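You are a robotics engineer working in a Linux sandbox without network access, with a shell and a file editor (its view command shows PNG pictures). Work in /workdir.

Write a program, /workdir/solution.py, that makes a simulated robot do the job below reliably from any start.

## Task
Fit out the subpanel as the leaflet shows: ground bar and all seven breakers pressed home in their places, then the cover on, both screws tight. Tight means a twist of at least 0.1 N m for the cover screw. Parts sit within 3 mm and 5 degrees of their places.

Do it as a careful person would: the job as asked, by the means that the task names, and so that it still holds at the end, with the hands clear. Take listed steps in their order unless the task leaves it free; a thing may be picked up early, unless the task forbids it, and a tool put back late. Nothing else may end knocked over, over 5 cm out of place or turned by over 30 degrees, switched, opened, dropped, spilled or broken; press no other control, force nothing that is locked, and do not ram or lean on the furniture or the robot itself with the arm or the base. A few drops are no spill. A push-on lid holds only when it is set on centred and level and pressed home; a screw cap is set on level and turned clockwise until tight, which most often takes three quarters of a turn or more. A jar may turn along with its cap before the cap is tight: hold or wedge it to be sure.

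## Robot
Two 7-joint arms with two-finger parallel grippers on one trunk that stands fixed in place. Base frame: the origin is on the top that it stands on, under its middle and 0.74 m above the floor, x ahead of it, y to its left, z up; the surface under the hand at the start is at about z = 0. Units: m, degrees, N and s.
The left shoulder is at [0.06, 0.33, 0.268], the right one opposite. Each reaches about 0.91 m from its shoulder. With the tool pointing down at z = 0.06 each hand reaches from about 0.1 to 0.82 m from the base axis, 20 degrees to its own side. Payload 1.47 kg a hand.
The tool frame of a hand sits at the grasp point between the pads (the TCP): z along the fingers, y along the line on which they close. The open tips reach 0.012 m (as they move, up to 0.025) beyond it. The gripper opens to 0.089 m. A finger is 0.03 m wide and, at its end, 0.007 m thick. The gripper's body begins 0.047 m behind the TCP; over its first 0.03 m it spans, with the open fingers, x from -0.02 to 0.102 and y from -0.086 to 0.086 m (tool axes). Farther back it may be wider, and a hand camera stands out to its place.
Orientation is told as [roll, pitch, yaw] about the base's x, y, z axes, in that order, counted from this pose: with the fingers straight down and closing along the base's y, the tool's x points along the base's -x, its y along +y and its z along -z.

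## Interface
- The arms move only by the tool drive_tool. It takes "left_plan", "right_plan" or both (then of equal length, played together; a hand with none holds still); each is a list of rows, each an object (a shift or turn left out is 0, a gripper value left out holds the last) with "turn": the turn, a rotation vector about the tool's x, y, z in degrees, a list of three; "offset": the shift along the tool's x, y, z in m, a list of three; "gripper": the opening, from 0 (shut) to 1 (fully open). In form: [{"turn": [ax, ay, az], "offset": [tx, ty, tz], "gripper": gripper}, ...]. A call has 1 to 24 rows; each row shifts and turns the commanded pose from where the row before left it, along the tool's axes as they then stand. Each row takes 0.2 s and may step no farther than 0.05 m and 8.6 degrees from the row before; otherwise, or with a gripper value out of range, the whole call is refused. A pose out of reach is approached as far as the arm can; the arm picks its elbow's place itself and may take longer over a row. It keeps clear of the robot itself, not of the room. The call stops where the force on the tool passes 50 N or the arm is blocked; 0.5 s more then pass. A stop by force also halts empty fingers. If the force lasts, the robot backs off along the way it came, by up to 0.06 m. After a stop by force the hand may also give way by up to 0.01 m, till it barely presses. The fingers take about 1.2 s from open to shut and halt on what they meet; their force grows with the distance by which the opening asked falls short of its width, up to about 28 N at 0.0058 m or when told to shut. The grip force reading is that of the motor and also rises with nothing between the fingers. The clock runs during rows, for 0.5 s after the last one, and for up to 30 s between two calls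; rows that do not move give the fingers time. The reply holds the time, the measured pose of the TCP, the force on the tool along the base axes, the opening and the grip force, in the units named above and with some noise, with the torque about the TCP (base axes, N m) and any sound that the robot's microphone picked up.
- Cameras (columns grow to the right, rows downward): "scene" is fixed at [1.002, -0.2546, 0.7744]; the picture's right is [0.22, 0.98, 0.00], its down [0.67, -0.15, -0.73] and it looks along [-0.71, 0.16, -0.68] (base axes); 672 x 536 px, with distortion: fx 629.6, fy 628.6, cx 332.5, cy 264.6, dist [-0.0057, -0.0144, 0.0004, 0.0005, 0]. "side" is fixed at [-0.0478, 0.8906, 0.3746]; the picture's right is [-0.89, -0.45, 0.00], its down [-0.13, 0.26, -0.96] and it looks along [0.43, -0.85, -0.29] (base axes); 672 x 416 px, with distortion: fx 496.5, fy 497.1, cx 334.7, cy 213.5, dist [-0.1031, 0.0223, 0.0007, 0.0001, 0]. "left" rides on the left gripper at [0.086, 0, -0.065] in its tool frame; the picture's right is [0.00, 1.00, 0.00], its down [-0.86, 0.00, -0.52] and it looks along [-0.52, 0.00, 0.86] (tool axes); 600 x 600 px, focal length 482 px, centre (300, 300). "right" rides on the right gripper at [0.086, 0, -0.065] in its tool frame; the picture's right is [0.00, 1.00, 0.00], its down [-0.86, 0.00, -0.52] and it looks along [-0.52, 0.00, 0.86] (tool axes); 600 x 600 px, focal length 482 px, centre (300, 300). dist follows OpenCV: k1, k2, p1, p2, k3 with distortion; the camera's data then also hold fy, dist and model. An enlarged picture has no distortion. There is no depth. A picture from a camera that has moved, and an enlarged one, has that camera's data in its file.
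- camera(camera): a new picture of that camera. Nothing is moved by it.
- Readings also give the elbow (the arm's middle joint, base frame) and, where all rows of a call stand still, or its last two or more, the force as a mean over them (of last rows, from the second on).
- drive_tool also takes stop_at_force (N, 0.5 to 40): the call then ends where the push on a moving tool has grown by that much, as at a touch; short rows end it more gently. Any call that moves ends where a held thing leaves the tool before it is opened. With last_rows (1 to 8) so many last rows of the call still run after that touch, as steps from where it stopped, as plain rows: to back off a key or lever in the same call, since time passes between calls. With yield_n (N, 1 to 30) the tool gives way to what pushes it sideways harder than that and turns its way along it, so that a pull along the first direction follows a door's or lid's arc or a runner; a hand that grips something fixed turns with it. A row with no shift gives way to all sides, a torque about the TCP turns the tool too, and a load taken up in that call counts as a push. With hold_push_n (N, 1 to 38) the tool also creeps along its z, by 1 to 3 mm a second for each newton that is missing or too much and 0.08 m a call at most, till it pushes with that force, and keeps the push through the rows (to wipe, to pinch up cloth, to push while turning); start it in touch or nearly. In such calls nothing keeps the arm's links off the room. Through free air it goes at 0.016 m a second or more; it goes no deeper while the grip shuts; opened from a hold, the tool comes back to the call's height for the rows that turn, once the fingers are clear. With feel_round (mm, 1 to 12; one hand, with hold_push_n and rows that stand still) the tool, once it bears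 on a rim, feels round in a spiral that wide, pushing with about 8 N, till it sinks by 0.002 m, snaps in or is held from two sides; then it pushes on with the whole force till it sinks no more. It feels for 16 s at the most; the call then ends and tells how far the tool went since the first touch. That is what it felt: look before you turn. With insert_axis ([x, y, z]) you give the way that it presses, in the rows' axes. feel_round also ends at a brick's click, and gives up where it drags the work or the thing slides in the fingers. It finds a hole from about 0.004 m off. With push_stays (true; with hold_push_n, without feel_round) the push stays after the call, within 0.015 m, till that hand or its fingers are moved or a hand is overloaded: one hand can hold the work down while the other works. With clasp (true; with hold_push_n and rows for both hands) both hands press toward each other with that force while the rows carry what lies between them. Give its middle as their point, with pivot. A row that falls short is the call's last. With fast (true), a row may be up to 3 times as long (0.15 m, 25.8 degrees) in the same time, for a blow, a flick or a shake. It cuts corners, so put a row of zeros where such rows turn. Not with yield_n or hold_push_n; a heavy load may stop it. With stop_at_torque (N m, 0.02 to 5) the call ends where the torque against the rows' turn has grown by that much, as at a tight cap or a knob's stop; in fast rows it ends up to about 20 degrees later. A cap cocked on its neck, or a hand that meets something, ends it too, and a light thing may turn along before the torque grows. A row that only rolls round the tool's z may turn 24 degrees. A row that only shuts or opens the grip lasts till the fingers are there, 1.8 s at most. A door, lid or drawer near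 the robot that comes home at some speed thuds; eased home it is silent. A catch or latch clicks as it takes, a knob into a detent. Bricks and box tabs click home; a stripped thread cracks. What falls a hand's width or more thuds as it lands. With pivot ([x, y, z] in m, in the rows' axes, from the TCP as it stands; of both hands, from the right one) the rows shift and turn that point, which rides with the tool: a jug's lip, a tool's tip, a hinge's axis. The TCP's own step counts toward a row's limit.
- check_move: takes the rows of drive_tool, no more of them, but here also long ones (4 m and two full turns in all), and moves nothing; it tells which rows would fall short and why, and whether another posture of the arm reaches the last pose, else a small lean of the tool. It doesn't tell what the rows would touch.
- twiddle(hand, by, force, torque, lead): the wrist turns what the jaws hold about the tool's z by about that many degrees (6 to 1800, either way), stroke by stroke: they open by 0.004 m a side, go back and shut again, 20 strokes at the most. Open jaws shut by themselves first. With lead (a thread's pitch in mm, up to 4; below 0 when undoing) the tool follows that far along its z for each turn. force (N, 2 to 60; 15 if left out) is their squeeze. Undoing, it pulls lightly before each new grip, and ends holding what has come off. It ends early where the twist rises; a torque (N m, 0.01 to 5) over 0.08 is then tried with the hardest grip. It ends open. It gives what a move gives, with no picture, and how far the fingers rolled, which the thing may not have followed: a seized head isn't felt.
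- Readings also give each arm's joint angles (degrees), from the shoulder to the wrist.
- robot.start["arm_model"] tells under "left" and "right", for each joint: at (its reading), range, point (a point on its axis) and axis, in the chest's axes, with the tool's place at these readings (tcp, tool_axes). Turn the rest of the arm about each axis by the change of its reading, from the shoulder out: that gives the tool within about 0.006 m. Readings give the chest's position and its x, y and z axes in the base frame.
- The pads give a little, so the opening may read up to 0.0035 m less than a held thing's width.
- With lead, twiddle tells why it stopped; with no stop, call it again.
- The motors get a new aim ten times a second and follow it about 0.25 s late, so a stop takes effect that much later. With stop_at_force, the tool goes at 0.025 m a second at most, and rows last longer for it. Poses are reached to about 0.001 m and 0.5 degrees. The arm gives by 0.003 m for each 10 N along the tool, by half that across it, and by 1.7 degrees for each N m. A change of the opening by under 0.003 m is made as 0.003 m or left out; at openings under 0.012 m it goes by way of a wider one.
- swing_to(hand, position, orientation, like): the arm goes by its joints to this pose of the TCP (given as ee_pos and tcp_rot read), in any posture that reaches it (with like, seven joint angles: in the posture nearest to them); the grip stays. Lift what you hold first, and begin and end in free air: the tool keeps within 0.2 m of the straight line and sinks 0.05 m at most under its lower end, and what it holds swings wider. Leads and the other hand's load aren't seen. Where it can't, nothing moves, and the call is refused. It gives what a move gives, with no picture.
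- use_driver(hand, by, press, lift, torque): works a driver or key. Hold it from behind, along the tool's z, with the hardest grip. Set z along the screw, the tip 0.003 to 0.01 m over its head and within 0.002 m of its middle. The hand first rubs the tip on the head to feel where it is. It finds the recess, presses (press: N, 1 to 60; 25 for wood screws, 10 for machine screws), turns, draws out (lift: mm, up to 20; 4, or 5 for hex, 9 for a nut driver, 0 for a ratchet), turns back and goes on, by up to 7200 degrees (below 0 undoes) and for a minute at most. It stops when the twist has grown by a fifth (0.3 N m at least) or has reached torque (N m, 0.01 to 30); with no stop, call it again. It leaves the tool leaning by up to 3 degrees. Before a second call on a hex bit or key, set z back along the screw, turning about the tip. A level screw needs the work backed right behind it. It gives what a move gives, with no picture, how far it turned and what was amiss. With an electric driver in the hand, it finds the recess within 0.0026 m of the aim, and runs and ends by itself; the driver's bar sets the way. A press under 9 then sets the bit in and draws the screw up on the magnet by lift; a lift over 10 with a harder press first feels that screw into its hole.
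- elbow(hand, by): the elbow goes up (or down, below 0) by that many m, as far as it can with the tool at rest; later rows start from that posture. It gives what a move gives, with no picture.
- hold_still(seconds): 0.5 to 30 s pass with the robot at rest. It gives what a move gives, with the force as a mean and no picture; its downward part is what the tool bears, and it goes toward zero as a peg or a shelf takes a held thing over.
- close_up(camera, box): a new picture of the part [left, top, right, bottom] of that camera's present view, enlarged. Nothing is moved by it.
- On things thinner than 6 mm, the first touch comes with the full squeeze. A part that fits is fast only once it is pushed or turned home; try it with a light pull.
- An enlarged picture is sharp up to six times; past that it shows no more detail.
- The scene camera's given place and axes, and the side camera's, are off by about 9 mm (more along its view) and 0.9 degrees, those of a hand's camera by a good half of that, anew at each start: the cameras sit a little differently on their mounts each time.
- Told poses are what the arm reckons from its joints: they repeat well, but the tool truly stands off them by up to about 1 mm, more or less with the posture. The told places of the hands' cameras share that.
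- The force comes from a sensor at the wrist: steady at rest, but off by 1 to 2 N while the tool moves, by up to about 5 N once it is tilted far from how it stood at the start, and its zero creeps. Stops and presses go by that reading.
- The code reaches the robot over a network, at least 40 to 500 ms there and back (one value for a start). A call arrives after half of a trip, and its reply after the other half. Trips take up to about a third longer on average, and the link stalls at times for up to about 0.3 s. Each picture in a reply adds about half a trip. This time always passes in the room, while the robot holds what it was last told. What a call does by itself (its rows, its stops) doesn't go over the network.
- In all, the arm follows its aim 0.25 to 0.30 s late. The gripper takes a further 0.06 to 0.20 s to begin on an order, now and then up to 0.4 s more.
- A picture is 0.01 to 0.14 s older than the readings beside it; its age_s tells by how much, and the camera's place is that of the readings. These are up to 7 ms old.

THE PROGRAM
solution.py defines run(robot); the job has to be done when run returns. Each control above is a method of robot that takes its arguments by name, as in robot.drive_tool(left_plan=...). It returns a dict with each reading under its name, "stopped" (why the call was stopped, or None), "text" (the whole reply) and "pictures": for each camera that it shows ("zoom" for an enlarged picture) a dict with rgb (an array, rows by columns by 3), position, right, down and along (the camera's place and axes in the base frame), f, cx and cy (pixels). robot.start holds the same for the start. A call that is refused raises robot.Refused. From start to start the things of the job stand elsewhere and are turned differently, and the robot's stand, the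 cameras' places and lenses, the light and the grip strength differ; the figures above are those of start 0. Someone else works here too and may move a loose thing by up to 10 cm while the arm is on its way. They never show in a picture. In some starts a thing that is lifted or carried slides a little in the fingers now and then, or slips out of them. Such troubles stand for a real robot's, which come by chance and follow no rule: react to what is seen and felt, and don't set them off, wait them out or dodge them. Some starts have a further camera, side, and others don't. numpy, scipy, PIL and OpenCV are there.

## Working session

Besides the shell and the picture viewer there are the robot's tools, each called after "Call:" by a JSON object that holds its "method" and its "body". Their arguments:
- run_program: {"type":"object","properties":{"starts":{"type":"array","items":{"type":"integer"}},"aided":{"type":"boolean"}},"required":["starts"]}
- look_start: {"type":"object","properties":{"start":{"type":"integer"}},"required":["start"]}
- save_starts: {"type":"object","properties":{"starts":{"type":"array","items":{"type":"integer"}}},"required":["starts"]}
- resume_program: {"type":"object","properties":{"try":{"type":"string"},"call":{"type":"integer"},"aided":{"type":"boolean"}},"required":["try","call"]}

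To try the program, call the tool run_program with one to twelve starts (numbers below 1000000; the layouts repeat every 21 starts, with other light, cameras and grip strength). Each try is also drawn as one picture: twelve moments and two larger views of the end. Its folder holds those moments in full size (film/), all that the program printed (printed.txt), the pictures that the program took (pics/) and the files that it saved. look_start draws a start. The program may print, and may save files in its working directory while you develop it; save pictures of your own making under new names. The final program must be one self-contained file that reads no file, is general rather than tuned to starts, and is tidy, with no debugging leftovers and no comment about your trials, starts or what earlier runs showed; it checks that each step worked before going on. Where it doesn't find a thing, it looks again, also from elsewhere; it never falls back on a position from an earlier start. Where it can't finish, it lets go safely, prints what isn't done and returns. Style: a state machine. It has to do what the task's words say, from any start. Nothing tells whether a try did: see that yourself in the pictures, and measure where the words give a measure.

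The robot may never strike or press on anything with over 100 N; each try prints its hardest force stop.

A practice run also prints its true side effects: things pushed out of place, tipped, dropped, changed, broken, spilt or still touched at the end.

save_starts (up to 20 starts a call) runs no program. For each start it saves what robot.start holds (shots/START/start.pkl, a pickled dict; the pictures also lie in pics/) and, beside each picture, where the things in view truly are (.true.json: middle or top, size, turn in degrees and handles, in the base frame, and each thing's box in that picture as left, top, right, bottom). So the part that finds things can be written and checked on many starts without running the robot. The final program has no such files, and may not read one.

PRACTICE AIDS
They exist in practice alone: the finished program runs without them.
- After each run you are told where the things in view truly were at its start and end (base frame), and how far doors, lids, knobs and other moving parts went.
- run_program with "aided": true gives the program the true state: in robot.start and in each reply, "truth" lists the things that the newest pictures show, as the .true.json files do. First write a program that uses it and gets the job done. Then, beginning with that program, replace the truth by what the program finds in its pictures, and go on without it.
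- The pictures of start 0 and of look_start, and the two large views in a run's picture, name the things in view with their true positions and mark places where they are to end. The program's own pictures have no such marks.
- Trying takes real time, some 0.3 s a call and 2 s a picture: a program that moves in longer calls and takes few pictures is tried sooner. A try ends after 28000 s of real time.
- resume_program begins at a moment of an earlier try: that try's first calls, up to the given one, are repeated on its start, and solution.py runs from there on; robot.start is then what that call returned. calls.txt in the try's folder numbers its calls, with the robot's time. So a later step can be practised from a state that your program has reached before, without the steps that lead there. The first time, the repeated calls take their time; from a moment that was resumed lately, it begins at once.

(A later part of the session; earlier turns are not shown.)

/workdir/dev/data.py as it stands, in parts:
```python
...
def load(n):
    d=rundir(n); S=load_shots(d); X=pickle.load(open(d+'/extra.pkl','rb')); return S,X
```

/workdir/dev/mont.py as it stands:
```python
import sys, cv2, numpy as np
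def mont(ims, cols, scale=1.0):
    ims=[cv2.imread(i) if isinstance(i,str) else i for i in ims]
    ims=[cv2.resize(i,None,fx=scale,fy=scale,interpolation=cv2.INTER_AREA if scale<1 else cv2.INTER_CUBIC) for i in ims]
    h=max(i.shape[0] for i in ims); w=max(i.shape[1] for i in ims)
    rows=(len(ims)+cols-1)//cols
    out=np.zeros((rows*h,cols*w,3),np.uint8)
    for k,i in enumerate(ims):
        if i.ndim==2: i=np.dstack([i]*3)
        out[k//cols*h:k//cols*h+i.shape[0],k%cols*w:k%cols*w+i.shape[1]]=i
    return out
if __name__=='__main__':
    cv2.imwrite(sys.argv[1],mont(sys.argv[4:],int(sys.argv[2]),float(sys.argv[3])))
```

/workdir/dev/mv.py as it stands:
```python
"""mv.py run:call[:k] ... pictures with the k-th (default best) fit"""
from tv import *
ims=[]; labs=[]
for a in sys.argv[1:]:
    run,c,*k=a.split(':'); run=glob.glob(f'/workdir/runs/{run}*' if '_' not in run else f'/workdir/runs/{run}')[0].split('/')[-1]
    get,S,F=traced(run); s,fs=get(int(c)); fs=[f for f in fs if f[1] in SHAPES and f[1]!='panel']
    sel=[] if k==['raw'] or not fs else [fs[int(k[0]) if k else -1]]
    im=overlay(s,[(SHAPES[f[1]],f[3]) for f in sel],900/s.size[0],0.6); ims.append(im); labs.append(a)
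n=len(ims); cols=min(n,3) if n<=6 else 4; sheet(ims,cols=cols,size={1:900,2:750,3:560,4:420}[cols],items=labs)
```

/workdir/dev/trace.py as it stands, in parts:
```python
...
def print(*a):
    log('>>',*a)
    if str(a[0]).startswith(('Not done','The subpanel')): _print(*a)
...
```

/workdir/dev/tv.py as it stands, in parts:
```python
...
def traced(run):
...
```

```bash
cd /workdir; grep -n "screw" runs/026_start4/log.txt | grep "refresh" | head -20;  grep -n "screw" runs/026_start20/log.txt | grep "refresh\|take_stock\|Setback" | head -30; grep -n "screw" runs/026_start1/log.txt | grep "refresh\|take_stock\|Setback" | head -30; python -c "
import json
for t in json.load(open('shots/4/pics/000_scene.true.json'))['things'] if isinstance(json.load(open('shots/4/pics/000_scene.true.json')),dict) else json.load(open('shots/4/pics/000_scene.true.json')): print(t)
" | cut -c1-220
```

```text
19:   fit refresh screw pic40 share 0.59 d[ 1.   0.9 -0. ] a1.0
205:   fit refresh screw pic205 share 0.72 d[-0.4  1.5  0. ] a0.9
353:   fit refresh screw pic323 share 0.56 d[ 0.7  0.1 -0. ] a7.1
713:   fit refresh screw pic597 share 0.69 d[-0.8  0.5  0. ] a5.2
714:   fit refresh screw pic598 share 0.55 d[ 0.4 -0.1 -0. ] a1.3
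720:   fit refresh screw pic600 share 0.69 d[ 0.1 -0.2 -0. ] a1.0
721:   fit refresh screw pic601 share 0.59 d[-0.1  0.6 -0. ] a0.3
727:   fit refresh screw pic604 share 0.58 d[ 1.1  0.1 -0. ] a2.4
733:   fit refresh screw pic607 share 0.76 d[ 0.3 -0.3 -0. ] a1.7
808:   fit refresh screw pic667 share 0.44 d[ 0.7  1.7 -0. ] a0.2
814:   fit refresh screw pic670 share 0.00 d[0. 0. 0.] a0.0
820:   fit refresh screw pic673 share 0.56 d[-1.5 -0.5 -0. ] a0.3
826:   fit refresh screw pic676 share 0.64 d[ 0.4  1.5 -0. ] a11.2
837:   fit refresh screw pic691 share 0.58 d[ 0.7 -0.4 -0. ] a0.1
13:   take_stock screw [[241.0, 490.0, 4.0, 0.0], [160.0, 121.0, 4.0, 0.0]]
160:   fit refresh screw pic157 share 0.83 d[-0.3 -0.2 -0. ] a3.0
284:   fit refresh screw pic259 share 0.87 d[ 1.8 -0.4  0. ] a1.6
446:   fit refresh screw pic389 share 0.57 d[-2.  -0.8 -0. ] a7.1
639:   fit refresh screw pic530 share 0.55 d[-1.5  0.2 -0. ] a6.3
640:   take_stock screw [[160.0, 121.0, 4.0, 0.0], [213.0, 539.0, 4.0, 0.0]]
641:>> Setback: the screw is not where it was seen.
645:   fit refresh screw pic533 share 0.78 d[-0.3  0.3 -0. ] a2.2
720:   fit refresh screw pic595 share 0.51 d[-1.3  0.3 -0. ] a0.5
721:   take_stock screw [[160.0, 196.0, 4.0, 0.0]]
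722:>> Setback: the screw is not where it was seen.
726:   fit refresh screw pic598 share 0.36 d[-0.2 -1.1 -0. ] a0.7
727:   take_stock screw [[160.0, 184.0, 4.0, 0.0]]
728:>> Setback: the screw is not where it was seen.
732:   fit refresh screw pic601 share 0.58 d[-0.5  1.  -0. ] a10.5
733:   take_stock screw [[166.0, 218.0, 4.0, 0.0]]
734:>> Setback: the screw is not where it was seen.
738:   fit refresh screw pic606 share 0.17 d[ 2.2 -1.4 -0. ] a5.8
739:   take_stock screw []
740:>> Setback: the screw is not where it was seen.
744:   take_stock screw []
745:   take_stock screw [[309.0, -227.0, 4.0, 0.0]]
748:   fit refresh screw pic616 share 0.20 d[ 1.4 -0.7  0. ] a4.4
749:   take_stock screw [[443.0, -235.0, 4.0, 0.0]]
750:>> Setback: the screw is not where it was seen.
13:   take_stock screw [[304.0, 57.0, 4.0, 0.0], [288.0, 420.0, 4.0, 0.0]]
397:   fit refresh screw pic358 share 0.74 d[ 0.1  0.8 -0. ] a0.5
566:   fit refresh screw pic489 share 0.72 d[ 0.5 -0.6 -0. ] a1.7
648:   fit refresh screw pic549 share 0.75 d[-0.   0.2 -0. ] a2.7
699:>> Setback: the screw has shifted in the left hand.
715:   fit refresh screw pic608 share 0.29 d[ 0.7 -0.7  0. ] a1.1
716:   take_stock screw []
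717:>> Setback: the screw is not where it was seen.
721:   take_stock screw [[309.0, -226.0, 4.0, 0.0]]
724:   fit refresh screw pic613 share 0.10 d[0.1 0.2 0. ] a4.6
725:   take_stock screw []
726:>> Setback: the screw is not where it was seen.
730:   take_stock screw []
731:   take_stock screw [[244.0, 79.0, 4.0, 0.0]]
734:   fit refresh screw pic622 share 0.64 d[-1.2 -0.3  0. ] a8.0
745:>> Setback: there is no room to set the screw down.
750:>> Setback: there is no room to set the screw down.
{'name': 'steel cover', 'centre': [0.319, 0.102, 0.011], 'size': [0.278, 0.172, 0.022], 'yaw': -5.0, 'tilt': 0, 'foot_top_z': [0.0, 0.022], 'box': [274, 158, 372, 210]}
{'name': 'red double breaker', 'centre': [0.24, 0.816, 0.027], 'size': [0.053, 0.074, 0.07], 'yaw': -3.0, 'tilt': 90, 'foot_top_z': [0.0, 0.053], 'box': [238, 383, 292, 441]}
{'name': 'yellow breaker', 'centre': [0.073, 0.653, 0.013], 'size': [0.025, 0.074, 0.07], 'yaw': 24.0, 'tilt': 90, 'foot_top_z': [0.0, 0.025], 'box': [363, 340, 405, 377]}
{'name': 'yellow breaker', 'centre': [0.357, 0.824, 0.013], 'size': [0.025, 0.074, 0.07], 'yaw': -28.0, 'tilt': 90, 'foot_top_z': [0.0, 0.025], 'box': [178, 380, 225, 430]}
{'name': 'blue breaker', 'centre': [0.109, 0.819, 0.013], 'size': [0.025, 0.074, 0.07], 'yaw': -48.0, 'tilt': 90, 'foot_top_z': [0.0, 0.025], 'box': [316, 407, 361, 462]}
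{'name': 'green breaker', 'centre': [0.479, 0.477, 0.013], 'size': [0.025, 0.074, 0.07], 'yaw': 45.0, 'tilt': 90, 'foot_top_z': [0.0, 0.025], 'box': [206, 246, 239, 276]}
{'name': 'yellow breaker', 'centre': [0.231, 0.7, 0.013], 'size': [0.025, 0.074, 0.07], 'yaw': 39.0, 'tilt': 90, 'foot_top_z': [0.0, 0.025], 'box': [276, 343, 320, 383]}
{'name': 'blue breaker', 'centre': [0.342, 0.657, 0.035], 'size': [0.025, 0.074, 0.07], 'yaw': 100.0, 'tilt': 0, 'foot_top_z': [0.0, 0.07], 'box': [228, 308, 270, 340]}
{'name': 'ground bar', 'centre': [0.527, 0.742, 0.006], 'size': [0.11, 0.012, 0.016], 'yaw': 61.0, 'tilt': 90, 'foot_top_z': [0.0, 0.012], 'box': [118, 326, 173, 367]}
{'name': 'cover screw', 'centre': [0.417, 0.723, 0.004], 'size': [0.011, 0.011, 0.024], 'yaw': 139.0, 'tilt': 81, 'foot_top_z': [-0.004, 0.012], 'box': [195, 348, 208, 353]}
{'name': 'cover screw', 'centre': [0.475, 0.602, 0.004], 'size': [0.011, 0.011, 0.024], 'yaw': 1.0, 'tilt': 81, 'foot_top_z': [-0.004, 0.012], 'box': [197, 295, 208, 304]}
{'name': 'blue handwheel', 'centre': [0.45, -0.037, 0.01], 'size': [0.036, 0.036, 0.02], 'yaw': -90.0, 'tilt': 0, 'foot_top_z': [0.0, 0.02], 'box': [296, 143, 309, 153]}
{'name': 'red handwheel', 'centre': [0.38, -0.037, 0.01], 'size': [0.036, 0.036, 0.02], 'yaw': -90.0, 'tilt': 0, 'foot_top_z': [0.0, 0.02], 'box': [318, 145, 332, 156]}
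{'name': 'bonnet nut', 'centre': [0.45, -0.107, 0.008], 'size': [0.036, 0.036, 0.015], 'yaw': -90.0, 'tilt': 0, 'foot_top_z': [0.0, 0.015], 'box': [304, 133, 315, 143]}
{'name': 'blue handwheel', 'centre': [0.31, -0.037, 0.01], 'size': [0.036, 0.036, 0.02], 'yaw': -90.0, 'tilt': 0, 'foot_top_z': [0.0, 0.02], 'box': [342, 148, 354, 159]}
{'name': 'bonnet nut', 'centre': [0.38, -0.107, 0.008], 'size': [0.036, 0.036, 0.015], 'yaw': -90.0, 'tilt': 0, 'foot_top_z': [0.0, 0.015], 'box': [325, 135, 337, 145]}
```

View /workdir/start0/pics/000_scene.png

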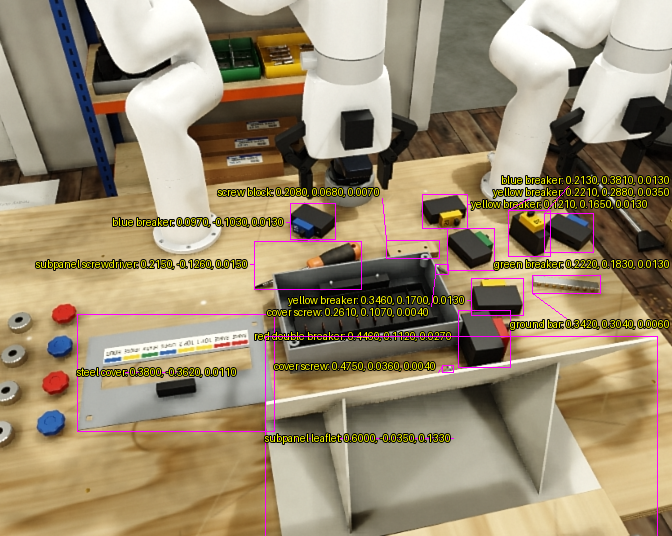

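```bash
cd /workdir/dev; python cr.py 026_start4:598 026_start4:601 026_start4:604 026_start4:607 026_start4:676 026_start20:530 026_start20:533 026_start20:595 026_start20:601 026_start1:489 026_start1:608 026_start1:622
```

```text
(no output)
```

View /workdir/v/a.png

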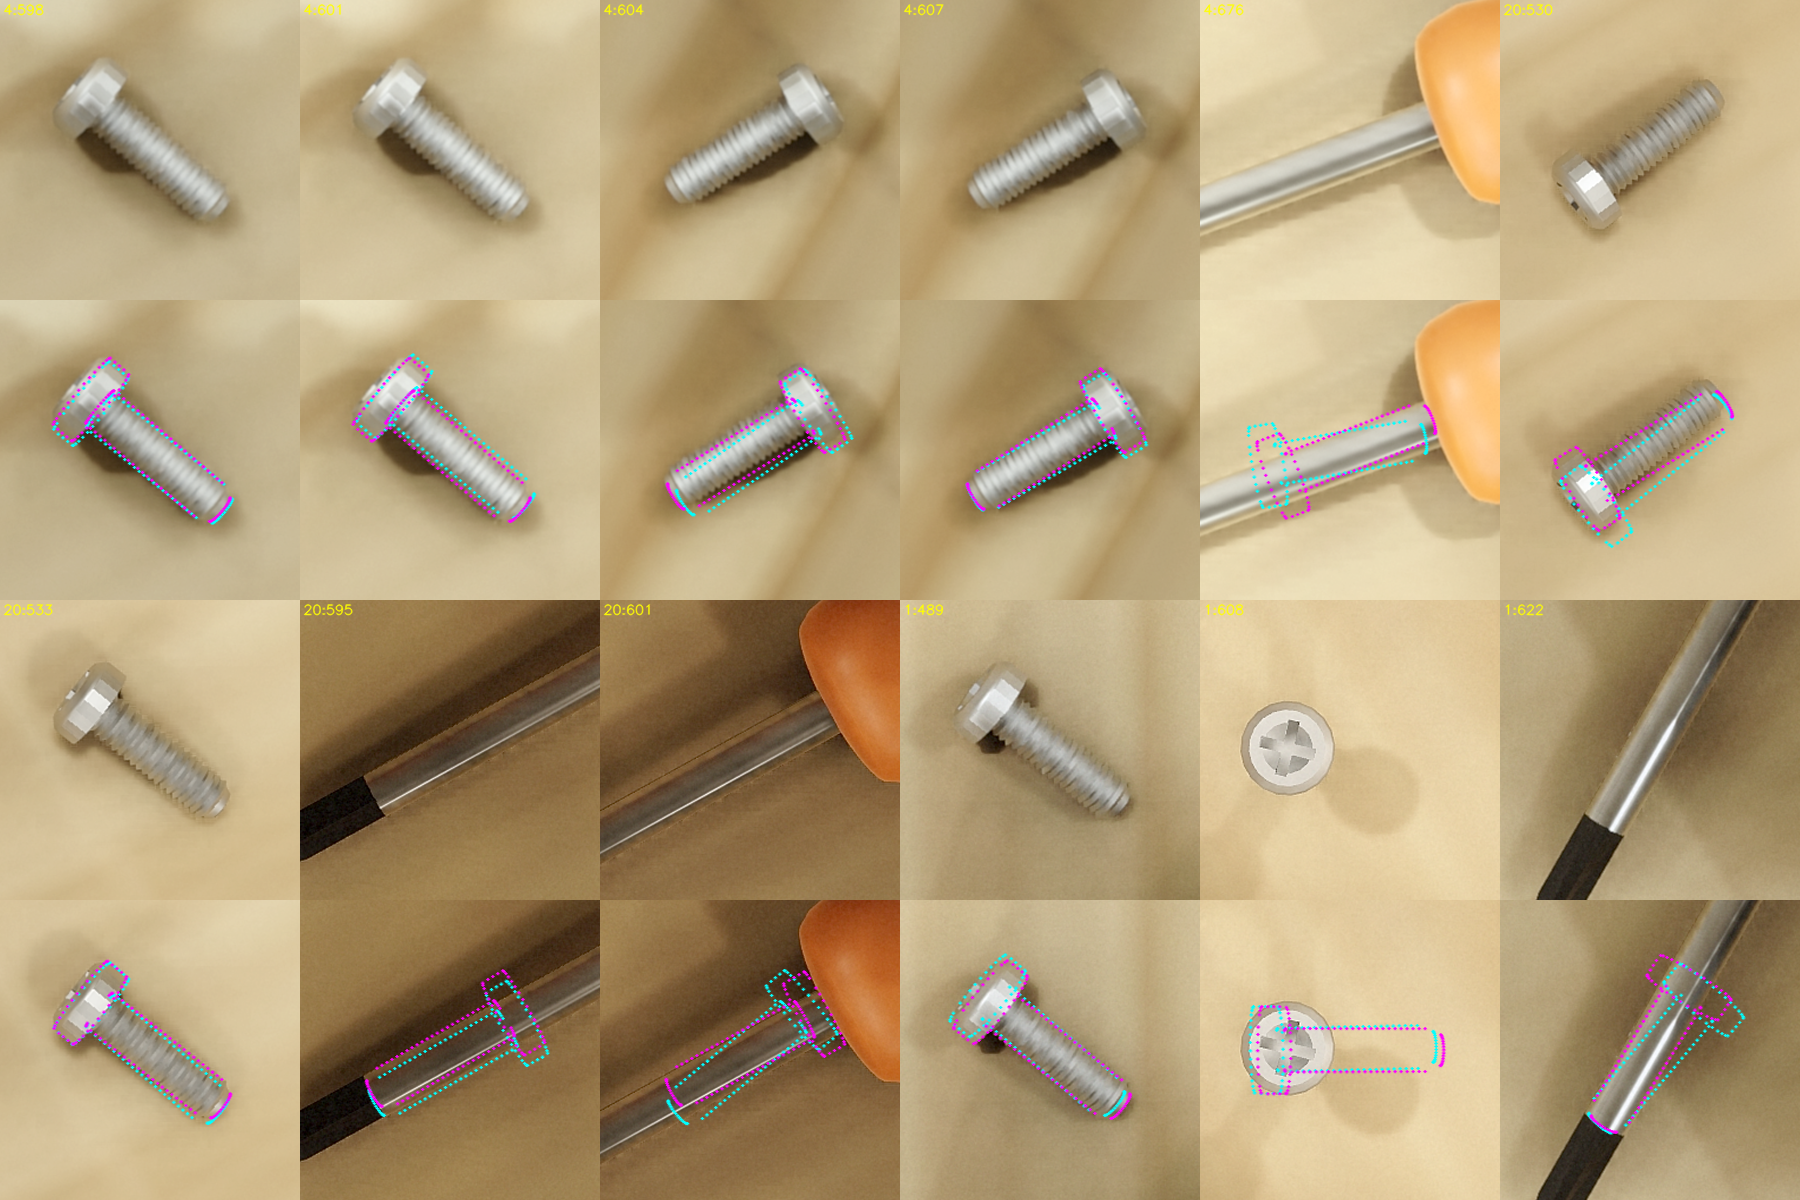

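```bash
cd /workdir/dev; cat v6.py | head -40; cat > s1.py <<'E'
from lib import *
import json
for n in range(21):
    d=glob.glob(f'/workdir/runs/01[56]_start{n}')[0]; X=pickle.load(open(d+'/extra.pkl','rb'))
    T=list(X['truth'].values())
    print(n,[(t['name'][:9],t['centre'],t['tilt'],t['yaw']) for t in T if t['name'] in('cover screw','screw block','subpanel screwdriver')])
print({t['name']:t['size'] for t in T})
E
python s1.py
```

```text
from v2 import *
import lib
KN={'red':'red double breaker','yellow':'yellow breaker','blue':'blue breaker','green':'green breaker'}
def setup(n):
    S,X=load(n); P=panel_of(n,X); cal={s.hand.name for s,t in zip(S,X['tags']) if t[0]=='calib'}
    sv=[s for s,t in zip(S,X['tags']) if t[0]=='survey' and s.hand.name in cal]
    W=World([Arm(h,X['start']).shoulder for h in('left','right')]); W.panel=Thing('panel',P)
    l=truths(X,'subpanel leaflet')[0]; W.leaflet=Thing('leaflet',shift(*l['centre'][:2])@turn('z',l['yaw']+90)@shift(x=-.0965)@turn('y',LEAFLET_LEAN))
    return S,X,sv,W,np.array([[-.02,P[1,3]-.47],[.7,P[1,3]+.52]])
if __name__=='__main__':
  good=[];bad=[];OUT={}
  for n in map(int,sys.argv[1:]) if sys.argv[1:] else range(21):
    S,X,sv,W,area=setup(n); t0=time.process_time(); line=f'{n:2d}'; OUT[n]=[]
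    for k in KN:
        LOG.clear(); f=find_breakers(k,sv,area,W.blockers()); tr=np.array([t['centre'] for t in truths(X,KN[k])])
        err=lambda T: np.linalg.norm(tr-apply(T,SHAPES[k].middle),axis=1).min()*1000
        line+=f' |{k[0]} '+' '.join(f"{err(T):.0f}{'XYZ'[np.abs(T[2,:3]).argmax()] if T[2,np.abs(T[2,:3]).argmax()]>0 else 'xyz'[np.abs(T[2,:3]).argmax()]}" for T in f)
        if len(f)!=dict(red=1,yellow=3,blue=2,green=1)[k]: line+=' MISSING'
        OUT[n]+=[(k,T) for T in f]
        for _,cap,T,sh,c in LOG: (good if err(T)<5 else bad).append((n,k,round(sh,2),*c.round(2).tolist(),round(err(T))))
    print(line,round(time.process_time()-t0,1),flush=True)
  pickle.dump(OUT,open('tp.pkl','wb'))
  print(np.percentile([g[2:5] for g in good],[0,2,10,50],axis=0)); print(sorted(good,key=lambda g:min(g[2:5]))[:8]); print(len(bad),sorted(bad,key=lambda g:-min(g[2:5]))[:10])
0 [('cover scr', [0.475, 0.036, 0.004], 81, -5.0), ('cover scr', [0.261, 0.107, 0.004], 81, 39.0), ('subpanel ', [0.215, -0.126, 0.015], 0, -76.0), ('screw blo', [0.208, 0.068, 0.007], 0, -90.0)]
1 [('cover scr', [0.288, 0.419, 0.004], 81, -39.0), ('cover scr', [0.304, 0.057, 0.004], 81, 167.0), ('subpanel ', [0.206, 0.143, 0.015], 0, -60.0), ('screw blo', [0.208, 0.368, 0.007], 0, -90.0)]
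2 [('cover scr', [0.526, 0.674, 0.004], 81, 19.0), ('cover scr', [0.138, 0.437, 0.004], 81, 122.0), ('subpanel ', [0.217, 0.289, 0.015], 0, -94.0), ('screw blo', [0.208, 0.468, 0.007], 0, -90.0)]
3 [('cover scr', [0.021, 0.077, 0.004], 81, 174.0), ('cover scr', [0.39, 0.209, 0.004], 81, 33.0), ('subpanel ', [0.215, -0.102, 0.015], 0, -96.0), ('screw blo', [0.208, 0.068, 0.007], 0, -90.0)]
4 [('cover scr', [0.417, 0.723, 0.004], 81, 139.0), ('cover scr', [0.475, 0.602, 0.004], 81, 1.0), ('subpanel ', [0.172, 0.348, 0.015], 0, -99.0), ('screw blo', [0.208, 0.568, 0.007], 0, -90.0)]
5 [('cover scr', [0.346, 0.821, 0.004], 81, 16.0), ('cover scr', [0.281, 0.275, 0.004], 81, 59.0), ('subpanel ', [0.211, 0.378, 0.015], 0, -89.0), ('screw blo', [0.208, 0.568, 0.007], 0, -90.0)]
6 [('cover scr', [0.311, 0.523, 0.004], 81, -9.0), ('cover scr', [0.157, 0.623, 0.004], 81, -152.0), ('subpanel ', [0.201, 0.297, 0.015], 0, -98.0), ('screw blo', [0.208, 0.468, 0.007], 0, -90.0)]
7 [('cover scr', [0.522, 0.2, 0.004], 81, -93.0), ('cover scr', [0.12, 0.016, 0.004], 81, -168.0), ('screw blo', [0.208, 0.068, 0.007], 0, -90.0), ('subpanel ', [0.218, -0.115, 0.015], 0, -94.0)]
8 [('cover scr', [0.13, 0.625, 0.004], 81, -97.0), ('cover scr', [0.398, 0.524, 0.004], 81, 123.0), ('screw blo', [0.208, 0.468, 0.007], 0, -90.0), ('subpanel ', [0.174, 0.249, 0.015], 0, -94.0)]
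9 [('cover scr', [0.138, 0.207, 0.004], 81, 135.0), ('cover scr', [0.455, 0.446, 0.004], 81, 1.0), ('screw blo', [0.208, 0.468, 0.007], 0, -90.0), ('subpanel ', [0.206, 0.282, 0.015], 0, -86.0)]
10 [('cover scr', [0.136, 0.108, 0.004], 81, -101.0), ('cover scr', [0.368, 0.362, 0.004], 81, 119.0), ('subpanel ', [0.22, -0.046, 0.015], 0, -87.0), ('screw blo', [0.208, 0.168, 0.007], 0, -90.0)]
11 [('cover scr', [0.477, 0.04, 0.004], 81, -94.0), ('cover scr', [0.128, 0.165, 0.004], 81, 0.0), ('subpanel ', [0.223, -0.119, 0.015], 0, -89.0), ('screw blo', [0.208, 0.068, 0.007], 0, -90.0)]
12 [('cover scr', [0.487, 0.044, 0.004], 81, -177.0), ('cover scr', [0.349, 0.133, 0.004], 81, 113.0), ('screw blo', [0.208, 0.068, 0.007], 0, -90.0), ('subpanel ', [0.164, -0.135, 0.015], 0, -107.0)]
13 [('cover scr', [0.098, 0.037, 0.004], 81, 177.0), ('cover scr', [0.241, 0.068, 0.004], 81, 144.0), ('subpanel ', [0.195, -0.036, 0.015], 0, -90.0), ('screw blo', [0.208, 0.168, 0.007], 0, -90.0)]
14 [('cover scr', [0.279, 0.282, 0.004], 81, -164.0), ('cover scr', [0.233, 0.216, 0.004], 81, -173.0), ('subpanel ', [0.215, -0.147, 0.015], 0, -84.0), ('screw blo', [0.208, 0.068, 0.007], 0, -90.0)]
15 [('cover scr', [0.322, 0.782, 0.004], 81, 41.0), ('subpanel ', [0.22, 0.366, 0.015], 0, -88.0), ('cover scr', [0.445, 0.492, 0.004], 81, -103.0), ('screw blo', [0.208, 0.568, 0.007], 0, -90.0)]
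16 [('cover scr', [0.408, 0.33, 0.004], 81, 175.0), ('cover scr', [0.145, 0.238, 0.004], 81, 159.0), ('subpanel ', [0.159, 0.099, 0.015], 0, -83.0), ('screw blo', [0.158, 0.368, 0.007], 0, -90.0)]
17 [('cover scr', [0.236, 0.611, 0.004], 81, 115.0), ('cover scr', [0.062, 0.636, 0.004], 81, 104.0), ('subpanel ', [0.147, 0.451, 0.015], 0, -92.0), ('screw blo', [0.208, 0.568, 0.007], 0, -90.0)]
18 [('cover scr', [0.194, 0.652, 0.004], 81, -29.0), ('cover scr', [0.146, 0.57, 0.004], 81, 28.0), ('screw blo', [0.208, 0.568, 0.007], 0, -90.0), ('subpanel ', [0.176, 0.396, 0.015], 0, -111.0)]
19 [('cover scr', [0.432, 0.318, 0.004], 81, -1.0), ('cover scr', [0.167, 0.55, 0.004], 81, 48.0), ('subpanel ', [0.178, 0.099, 0.015], 0, -102.0), ('screw blo', [0.208, 0.268, 0.007], 0, -90.0)]
20 [('cover scr', [0.212, 0.538, 0.004], 81, 83.0), ('cover scr', [0.241, 0.489, 0.004], 81, 159.0), ('subpanel ', [0.16, 0.196, 0.015], 0, -90.0), ('screw blo', [0.208, 0.368, 0.007], 0, -90.0)]
{'steel cover': [0.278, 0.172, 0.022], 'red double breaker': [0.053, 0.074, 0.07], 'yellow breaker': [0.025, 0.074, 0.07], 'blue breaker': [0.025, 0.074, 0.07], 'green breaker': [0.025, 0.074, 0.07], 'ground bar': [0.11, 0.012, 0.016], 'cover screw': [0.011, 0.011, 0.024], 'subpanel leaflet': [0.42, 0.193, 0.265], 'rubber mallet': [0.319, 0.101, 0.058], 'blue handwheel': [0.036, 0.036, 0.02], 'red handwheel': [0.036, 0.036, 0.02], 'bonnet nut': [0.036, 0.036, 0.015], 'subpanel screwdriver': [0.204, 0.034, 0.031], 'screw block': [0.09, 0.032, 0.014], 'water manifold': [0.37, 0.124, 0.078], 'valve cartridge': [0.023, 0.023, 0.046], 'cartridge block': [0.048, 0.236, 0.013]}
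```

```bash
cd /workdir/dev; cat > s2.py <<'E'
from tv import *
for r in (24,25,40,27):
    D=pickle.load(open(f'/workdir/runs/026_start{r}/drops.pkl','rb'))
    for d in D: print(r,d['kind'],d['place'].round(2),d['truth'],d['far'],d['near'],d['oncover'],d['snap'])
E
python s2.py; grep -h "Setback" ../runs/02[1-6]*/log.txt | sed 's/left\|right//g; s/yellow\|blue\|green\|red//; s/[0-9]\+//g' | cut -c1-110 | sort | uniq -c | sort -rn | head -40
```

```text
24 bar [ 0.33 -0.08  0.21] [ 0.38 -0.05  0.04] [88, 90, 92, 94, 98] [100, 104, 108] False 73
24 red [ 0.39 -0.15  0.23] [ 0.09 -0.06  0.04] [122, 125, 127, 129, 133] [136, 141, 143] False 110
24 yellow [ 0.38 -0.33  0.21] [ 0.24 -0.32  0.01] [160, 162, 164, 168, 170] [172, 176, 178] True 146
24 yellow [ 0.37 -0.11  0.24] [ 0.35 -0.32  0.03] [213, 215, 219, 221, 225] [227, 231, 235] False 196
25 bar [0.3  0.33 0.17] [0.23 0.3  0.01] [49, 51, 53, 55, 57] [59, 61, 63] False 36
25 red [0.4  0.5  0.16] [0.34 0.35 0.05] [78, 80, 82, 84, 86] [88, 90, 92] False 65
25 yellow [0.26 0.09 0.17] [0.18 0.04 0.01] [108, 110, 112, 114, 116] [118, 120, 122] True 94
25 yellow [0.32 0.42 0.19] [0.34 0.42 0.04] [139, 141, 143, 145, 147] [149, 151, 153] False 126
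40 cover [0.33 0.16 0.21] [0.22 0.2  0.06] [472, 474, 478, 480, 484] [487, 491, 495] False 457
27 screw [0.35 0.42 0.18] [0.48 0.45 0.  ] [613, 615, 617, 619, 621] [623, 625, 627] False 600
27 screw [0.36 0.44 0.17] [0.37 0.51 0.  ] [645, 647, 649, 651, 653] [655, 657, 659] False 631
     23 >> Setback: the screw is not where it was seen.
     11 >> Setback: the  arm was stopped on its way: stopped ( hand): the held thing  the tool; the commanded pose is 
      8 >> Setback: the  hand was stopped: stopped in row  ( hand): the held thing  the tool; the commanded pose is no
      7 >> Setback: the  breaker is not where it was seen.
      6 >> Setback: the panel is not in sight.
      6 >> Setback: no ground bar is in sight.
      5 >> Setback: the  camera could not be set by the panel.
      4 >> Setback: there is no way to pick up the ground bar.
      4 >> Setback: the ground bar is not where it was seen.
      4 >> Setback: the  arm finds no free way.
      3 >> Setback: the ground bar does not find its pins.
      3 >> Setback: the  hand was stopped: it is out of reach.
      3 >> Setback: the  hand has missed the ground bar and closed to  mm.
      3 >> Setback: the  hand does not reach the place of the  breaker.
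      3 >> Setback: the  breaker has shifted in the  hand.
      3 >> Setback: no  breaker is in sight.
      2 >> Setback: there is no room to set the screw down.
      2 >> Setback: the screw does not go in.
      2 >> Setback: the  breaker does not lie as it did.
      2 >> Setback: something is in the way of the  hand.
      1 >> Setback: there is no way to pick up the cover.
      1 >> Setback: the screw has shifted in the  hand.
      1 >> Setback: the ground bar does not sit on its holder.
      1 >> Setback: the cover does not sit on the box.
      1 >> Setback: the cover does not come down on the rim.
      1 >> Setback: the  hand was stopped: stopped in row  ( hand): the force on the tool changed by as much as was as
      1 >> Setback: the  hand has missed the screw and closed to  mm.
      1 >> Setback: the  breaker has  the  hand.
      1 >> Setback: the  breaker does not enter its slot.
```

```bash
cd /workdir/dev; python mv.py 026_start24:88:raw 026_start24:100:raw 026_start24:136:raw 026_start24:227:raw 026_start25:78:raw 026_start25:88:raw 026_start25:139:raw 026_start25:149:raw 026_start25:151:raw 026_start40:472:raw 026_start40:487:raw 026_start27:613:raw
```

```text
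(no output)
```

View /workdir/v/a.png

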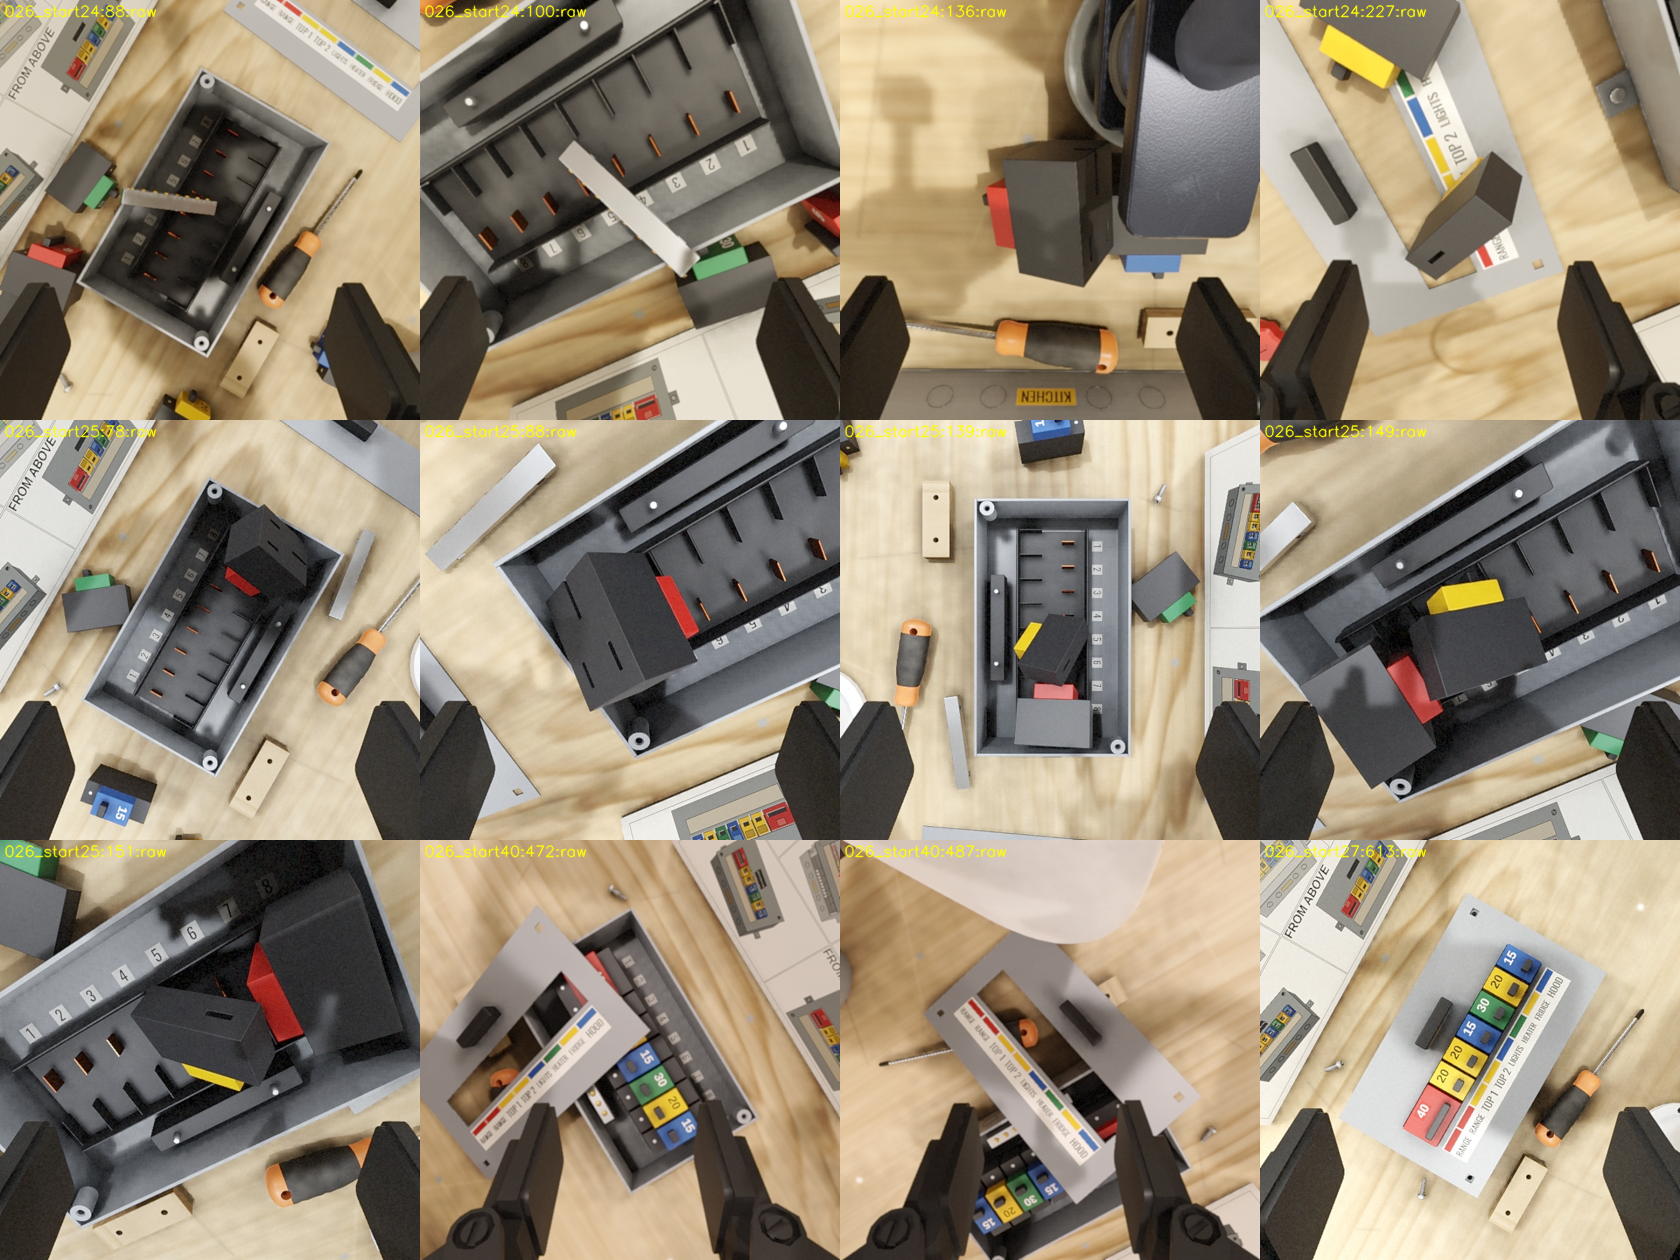

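```bash
cd /workdir/dev; head -30 ../runs/026_start35/log.txt | cut -c1-200; head -30 ../runs/026_start31/log.txt | cut -c1-200; python - <<'E'
from tv import *
for r in (35,31):
    get,S,F=traced(f'026_start{r}'); print([(s['call'],s['hand'][0]) for s in S][:30])
E
```

```text
find_panel call 0 t 0 cpu 1
>> Setback: the panel is not in sight.
recover call 8 t 15 cpu 5
find_panel call 8 t 15 cpu 5
>> Setback: the panel is not in sight.
recover call 16 t 32 cpu 10
find_panel call 16 t 32 cpu 10
>> Setback: the panel is not in sight.
recover call 24 t 50 cpu 14
find_panel call 24 t 50 cpu 14
>> Setback: the panel is not in sight.
recover call 32 t 66 cpu 19
find_panel call 32 t 66 cpu 19
>> Setback: the panel is not in sight.
recover call 40 t 80 cpu 24
find_panel call 0 t 0 cpu 1
survey call 5 t 9 cpu 2
calibrate call 29 t 57 cpu 6
   calib left [345.4  39.5  -0.1] r[-0.  -0.  -0.1] 0.98 [-6.1  2.6 -1.6] r[ 0.1 -0.3  0.2]
   calib right [349.2  33.1  -0. ] r[-0.  0.  0.] 0.36 [ 2.5 -3.2  1.1] r[-1.   0.3  0.3]
>> Setback: the right camera could not be set by the panel.
recover call 51 t 95 cpu 7
calibrate call 51 t 95 cpu 7
   calib left [345.3  39.5  -0.1] r[-0. -0. -0.] 0.98 [-6.2  2.6 -1.8] r[ 0.1 -0.3  0.1]
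   calib right [350.1  33.   -0.2] r[ 0.  -0.  -0.6] 0.38 [ 5.  -1.7  2. ] r[-0.6 -0.1  1. ]
>> Setback: the right camera could not be set by the panel.
recover call 74 t 136 cpu 8
calibrate call 74 t 136 cpu 8
   calib left [345.3  39.5  -0.1] r[-0.  -0.  -0.2] 0.98 [-5.5  2.9 -1.7] r[ 0.1 -0.4  0.3]
   calib right [349.   34.1  -0. ] r[-0.  -0.  -0.5] 0.36 [ 2.9 -0.1  1.4] r[-0.6  0.1  0.9]
>> Setback: the right camera could not be set by the panel.
recover call 97 t 174 cpu 9
calibrate call 97 t 174 cpu 9
   calib left [345.4  39.4  -0.3] r[-0. -0. -0.] 0.99 [-6.1  2.7 -1.6] r[ 0.2 -0.3  0.1]
   calib right [350.2  33.2  -0.3] r[ 0. -0. -1.] 0.36 [ 3.  -2.3  1.5] r[-0.7  0.2  1.4]
>> Setback: the right camera could not be set by the panel.
recover call 120 t 214 cpu 10
calibrate call 120 t 214 cpu 10
   calib left [345.3  39.6  -0.2] r[ 0.  -0.  -0.1] 0.98 [-6.   2.2 -1.6] r[ 0.  -0.4  0.2]
   calib right [347.9  36.3  -0. ] r[ 0.   0.  -0.7] 0.4 [ 2.  -4.9 -0.2] r[-1.7  0.1  1.1]
>> Setback: the right camera could not be set by the panel.
recover call 143 t 254 cpu 11
[(2, 'l'), (4, 'r'), (6, 'l'), (8, 'r'), (10, 'l'), (12, 'r'), (14, 'l'), (16, 'r'), (18, 'l'), (20, 'r'), (22, 'l'), (24, 'r'), (26, 'l'), (28, 'r'), (30, 'l'), (32, 'r'), (34, 'l'), (36, 'r'), (38, 'l'), (40, 'r')]
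[(2, 'l'), (5, 'l'), (7, 'l'), (11, 'r'), (16, 'l'), (18, 'r'), (22, 'r'), (24, 'l'), (29, 'l'), (32, 'l'), (34, 'l'), (36, 'l'), (38, 'l'), (40, 'l'), (43, 'r'), (45, 'r'), (47, 'r'), (49, 'r'), (51, 'r'), (55, 'l'), (57, 'l'), (59, 'l'), (61, 'l'), (63, 'l'), (66, 'r'), (68, 'r'), (70, 'r'), (72, 'r'), (74, 'r'), (78, 'l')]
```

```bash
cd /workdir/dev; python mv.py 026_start35:2:raw 026_start35:4:raw 026_start35:6:raw 026_start35:8:raw 026_start31:43:raw 026_start31:45:raw 026_start31:47:raw 026_start31:49:raw; python - <<'E'
import pickle,glob
for r in sorted(glob.glob('/workdir/runs/02[4-6]*/start.pkl')):
    s=pickle.load(open(r,'rb')); print(r.split('/')[-2],[(k,round(p['f']),round(p['cx']),round(p['cy']),p.get('dist'),p['rgb'].shape) for k,p in s['pictures'].items() if k in('left','right')])
E
```

```text
024_start0 [('right', 482, 300, 300, None, (600, 600, 3)), ('left', 482, 300, 300, None, (600, 600, 3))]
024_start1 [('right', 482, 300, 300, None, (600, 600, 3)), ('left', 482, 300, 300, None, (600, 600, 3))]
024_start10 [('right', 482, 300, 300, None, (600, 600, 3)), ('left', 482, 300, 300, None, (600, 600, 3))]
024_start14 [('right', 482, 300, 300, None, (600, 600, 3)), ('left', 482, 300, 300, None, (600, 600, 3))]
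024_start20 [('right', 482, 300, 300, None, (600, 600, 3)), ('left', 482, 300, 300, None, (600, 600, 3))]
024_start4 [('right', 482, 300, 300, None, (600, 600, 3)), ('left', 482, 300, 300, None, (600, 600, 3))]
026_start1 [('right', 482, 300, 300, None, (600, 600, 3)), ('left', 482, 300, 300, None, (600, 600, 3))]
026_start20 [('right', 482, 300, 300, None, (600, 600, 3)), ('left', 482, 300, 300, None, (600, 600, 3))]
026_start24 [('right', 482, 300, 300, None, (600, 600, 3)), ('left', 482, 300, 300, None, (600, 600, 3))]
026_start25 [('right', 482, 300, 300, None, (600, 600, 3)), ('left', 482, 300, 300, None, (600, 600, 3))]
026_start27 [('right', 482, 300, 300, None, (600, 600, 3)), ('left', 482, 300, 300, None, (600, 600, 3))]
026_start31 [('right', 482, 300, 300, None, (600, 600, 3)), ('left', 482, 300, 300, None, (600, 600, 3))]
026_start35 [('right', 482, 300, 300, None, (600, 600, 3)), ('left', 482, 300, 300, None, (600, 600, 3))]
026_start4 [('right', 482, 300, 300, None, (600, 600, 3)), ('left', 482, 300, 300, None, (600, 600, 3))]
026_start40 [('right', 482, 300, 300, None, (600, 600, 3)), ('left', 482, 300, 300, None, (600, 600, 3))]
```

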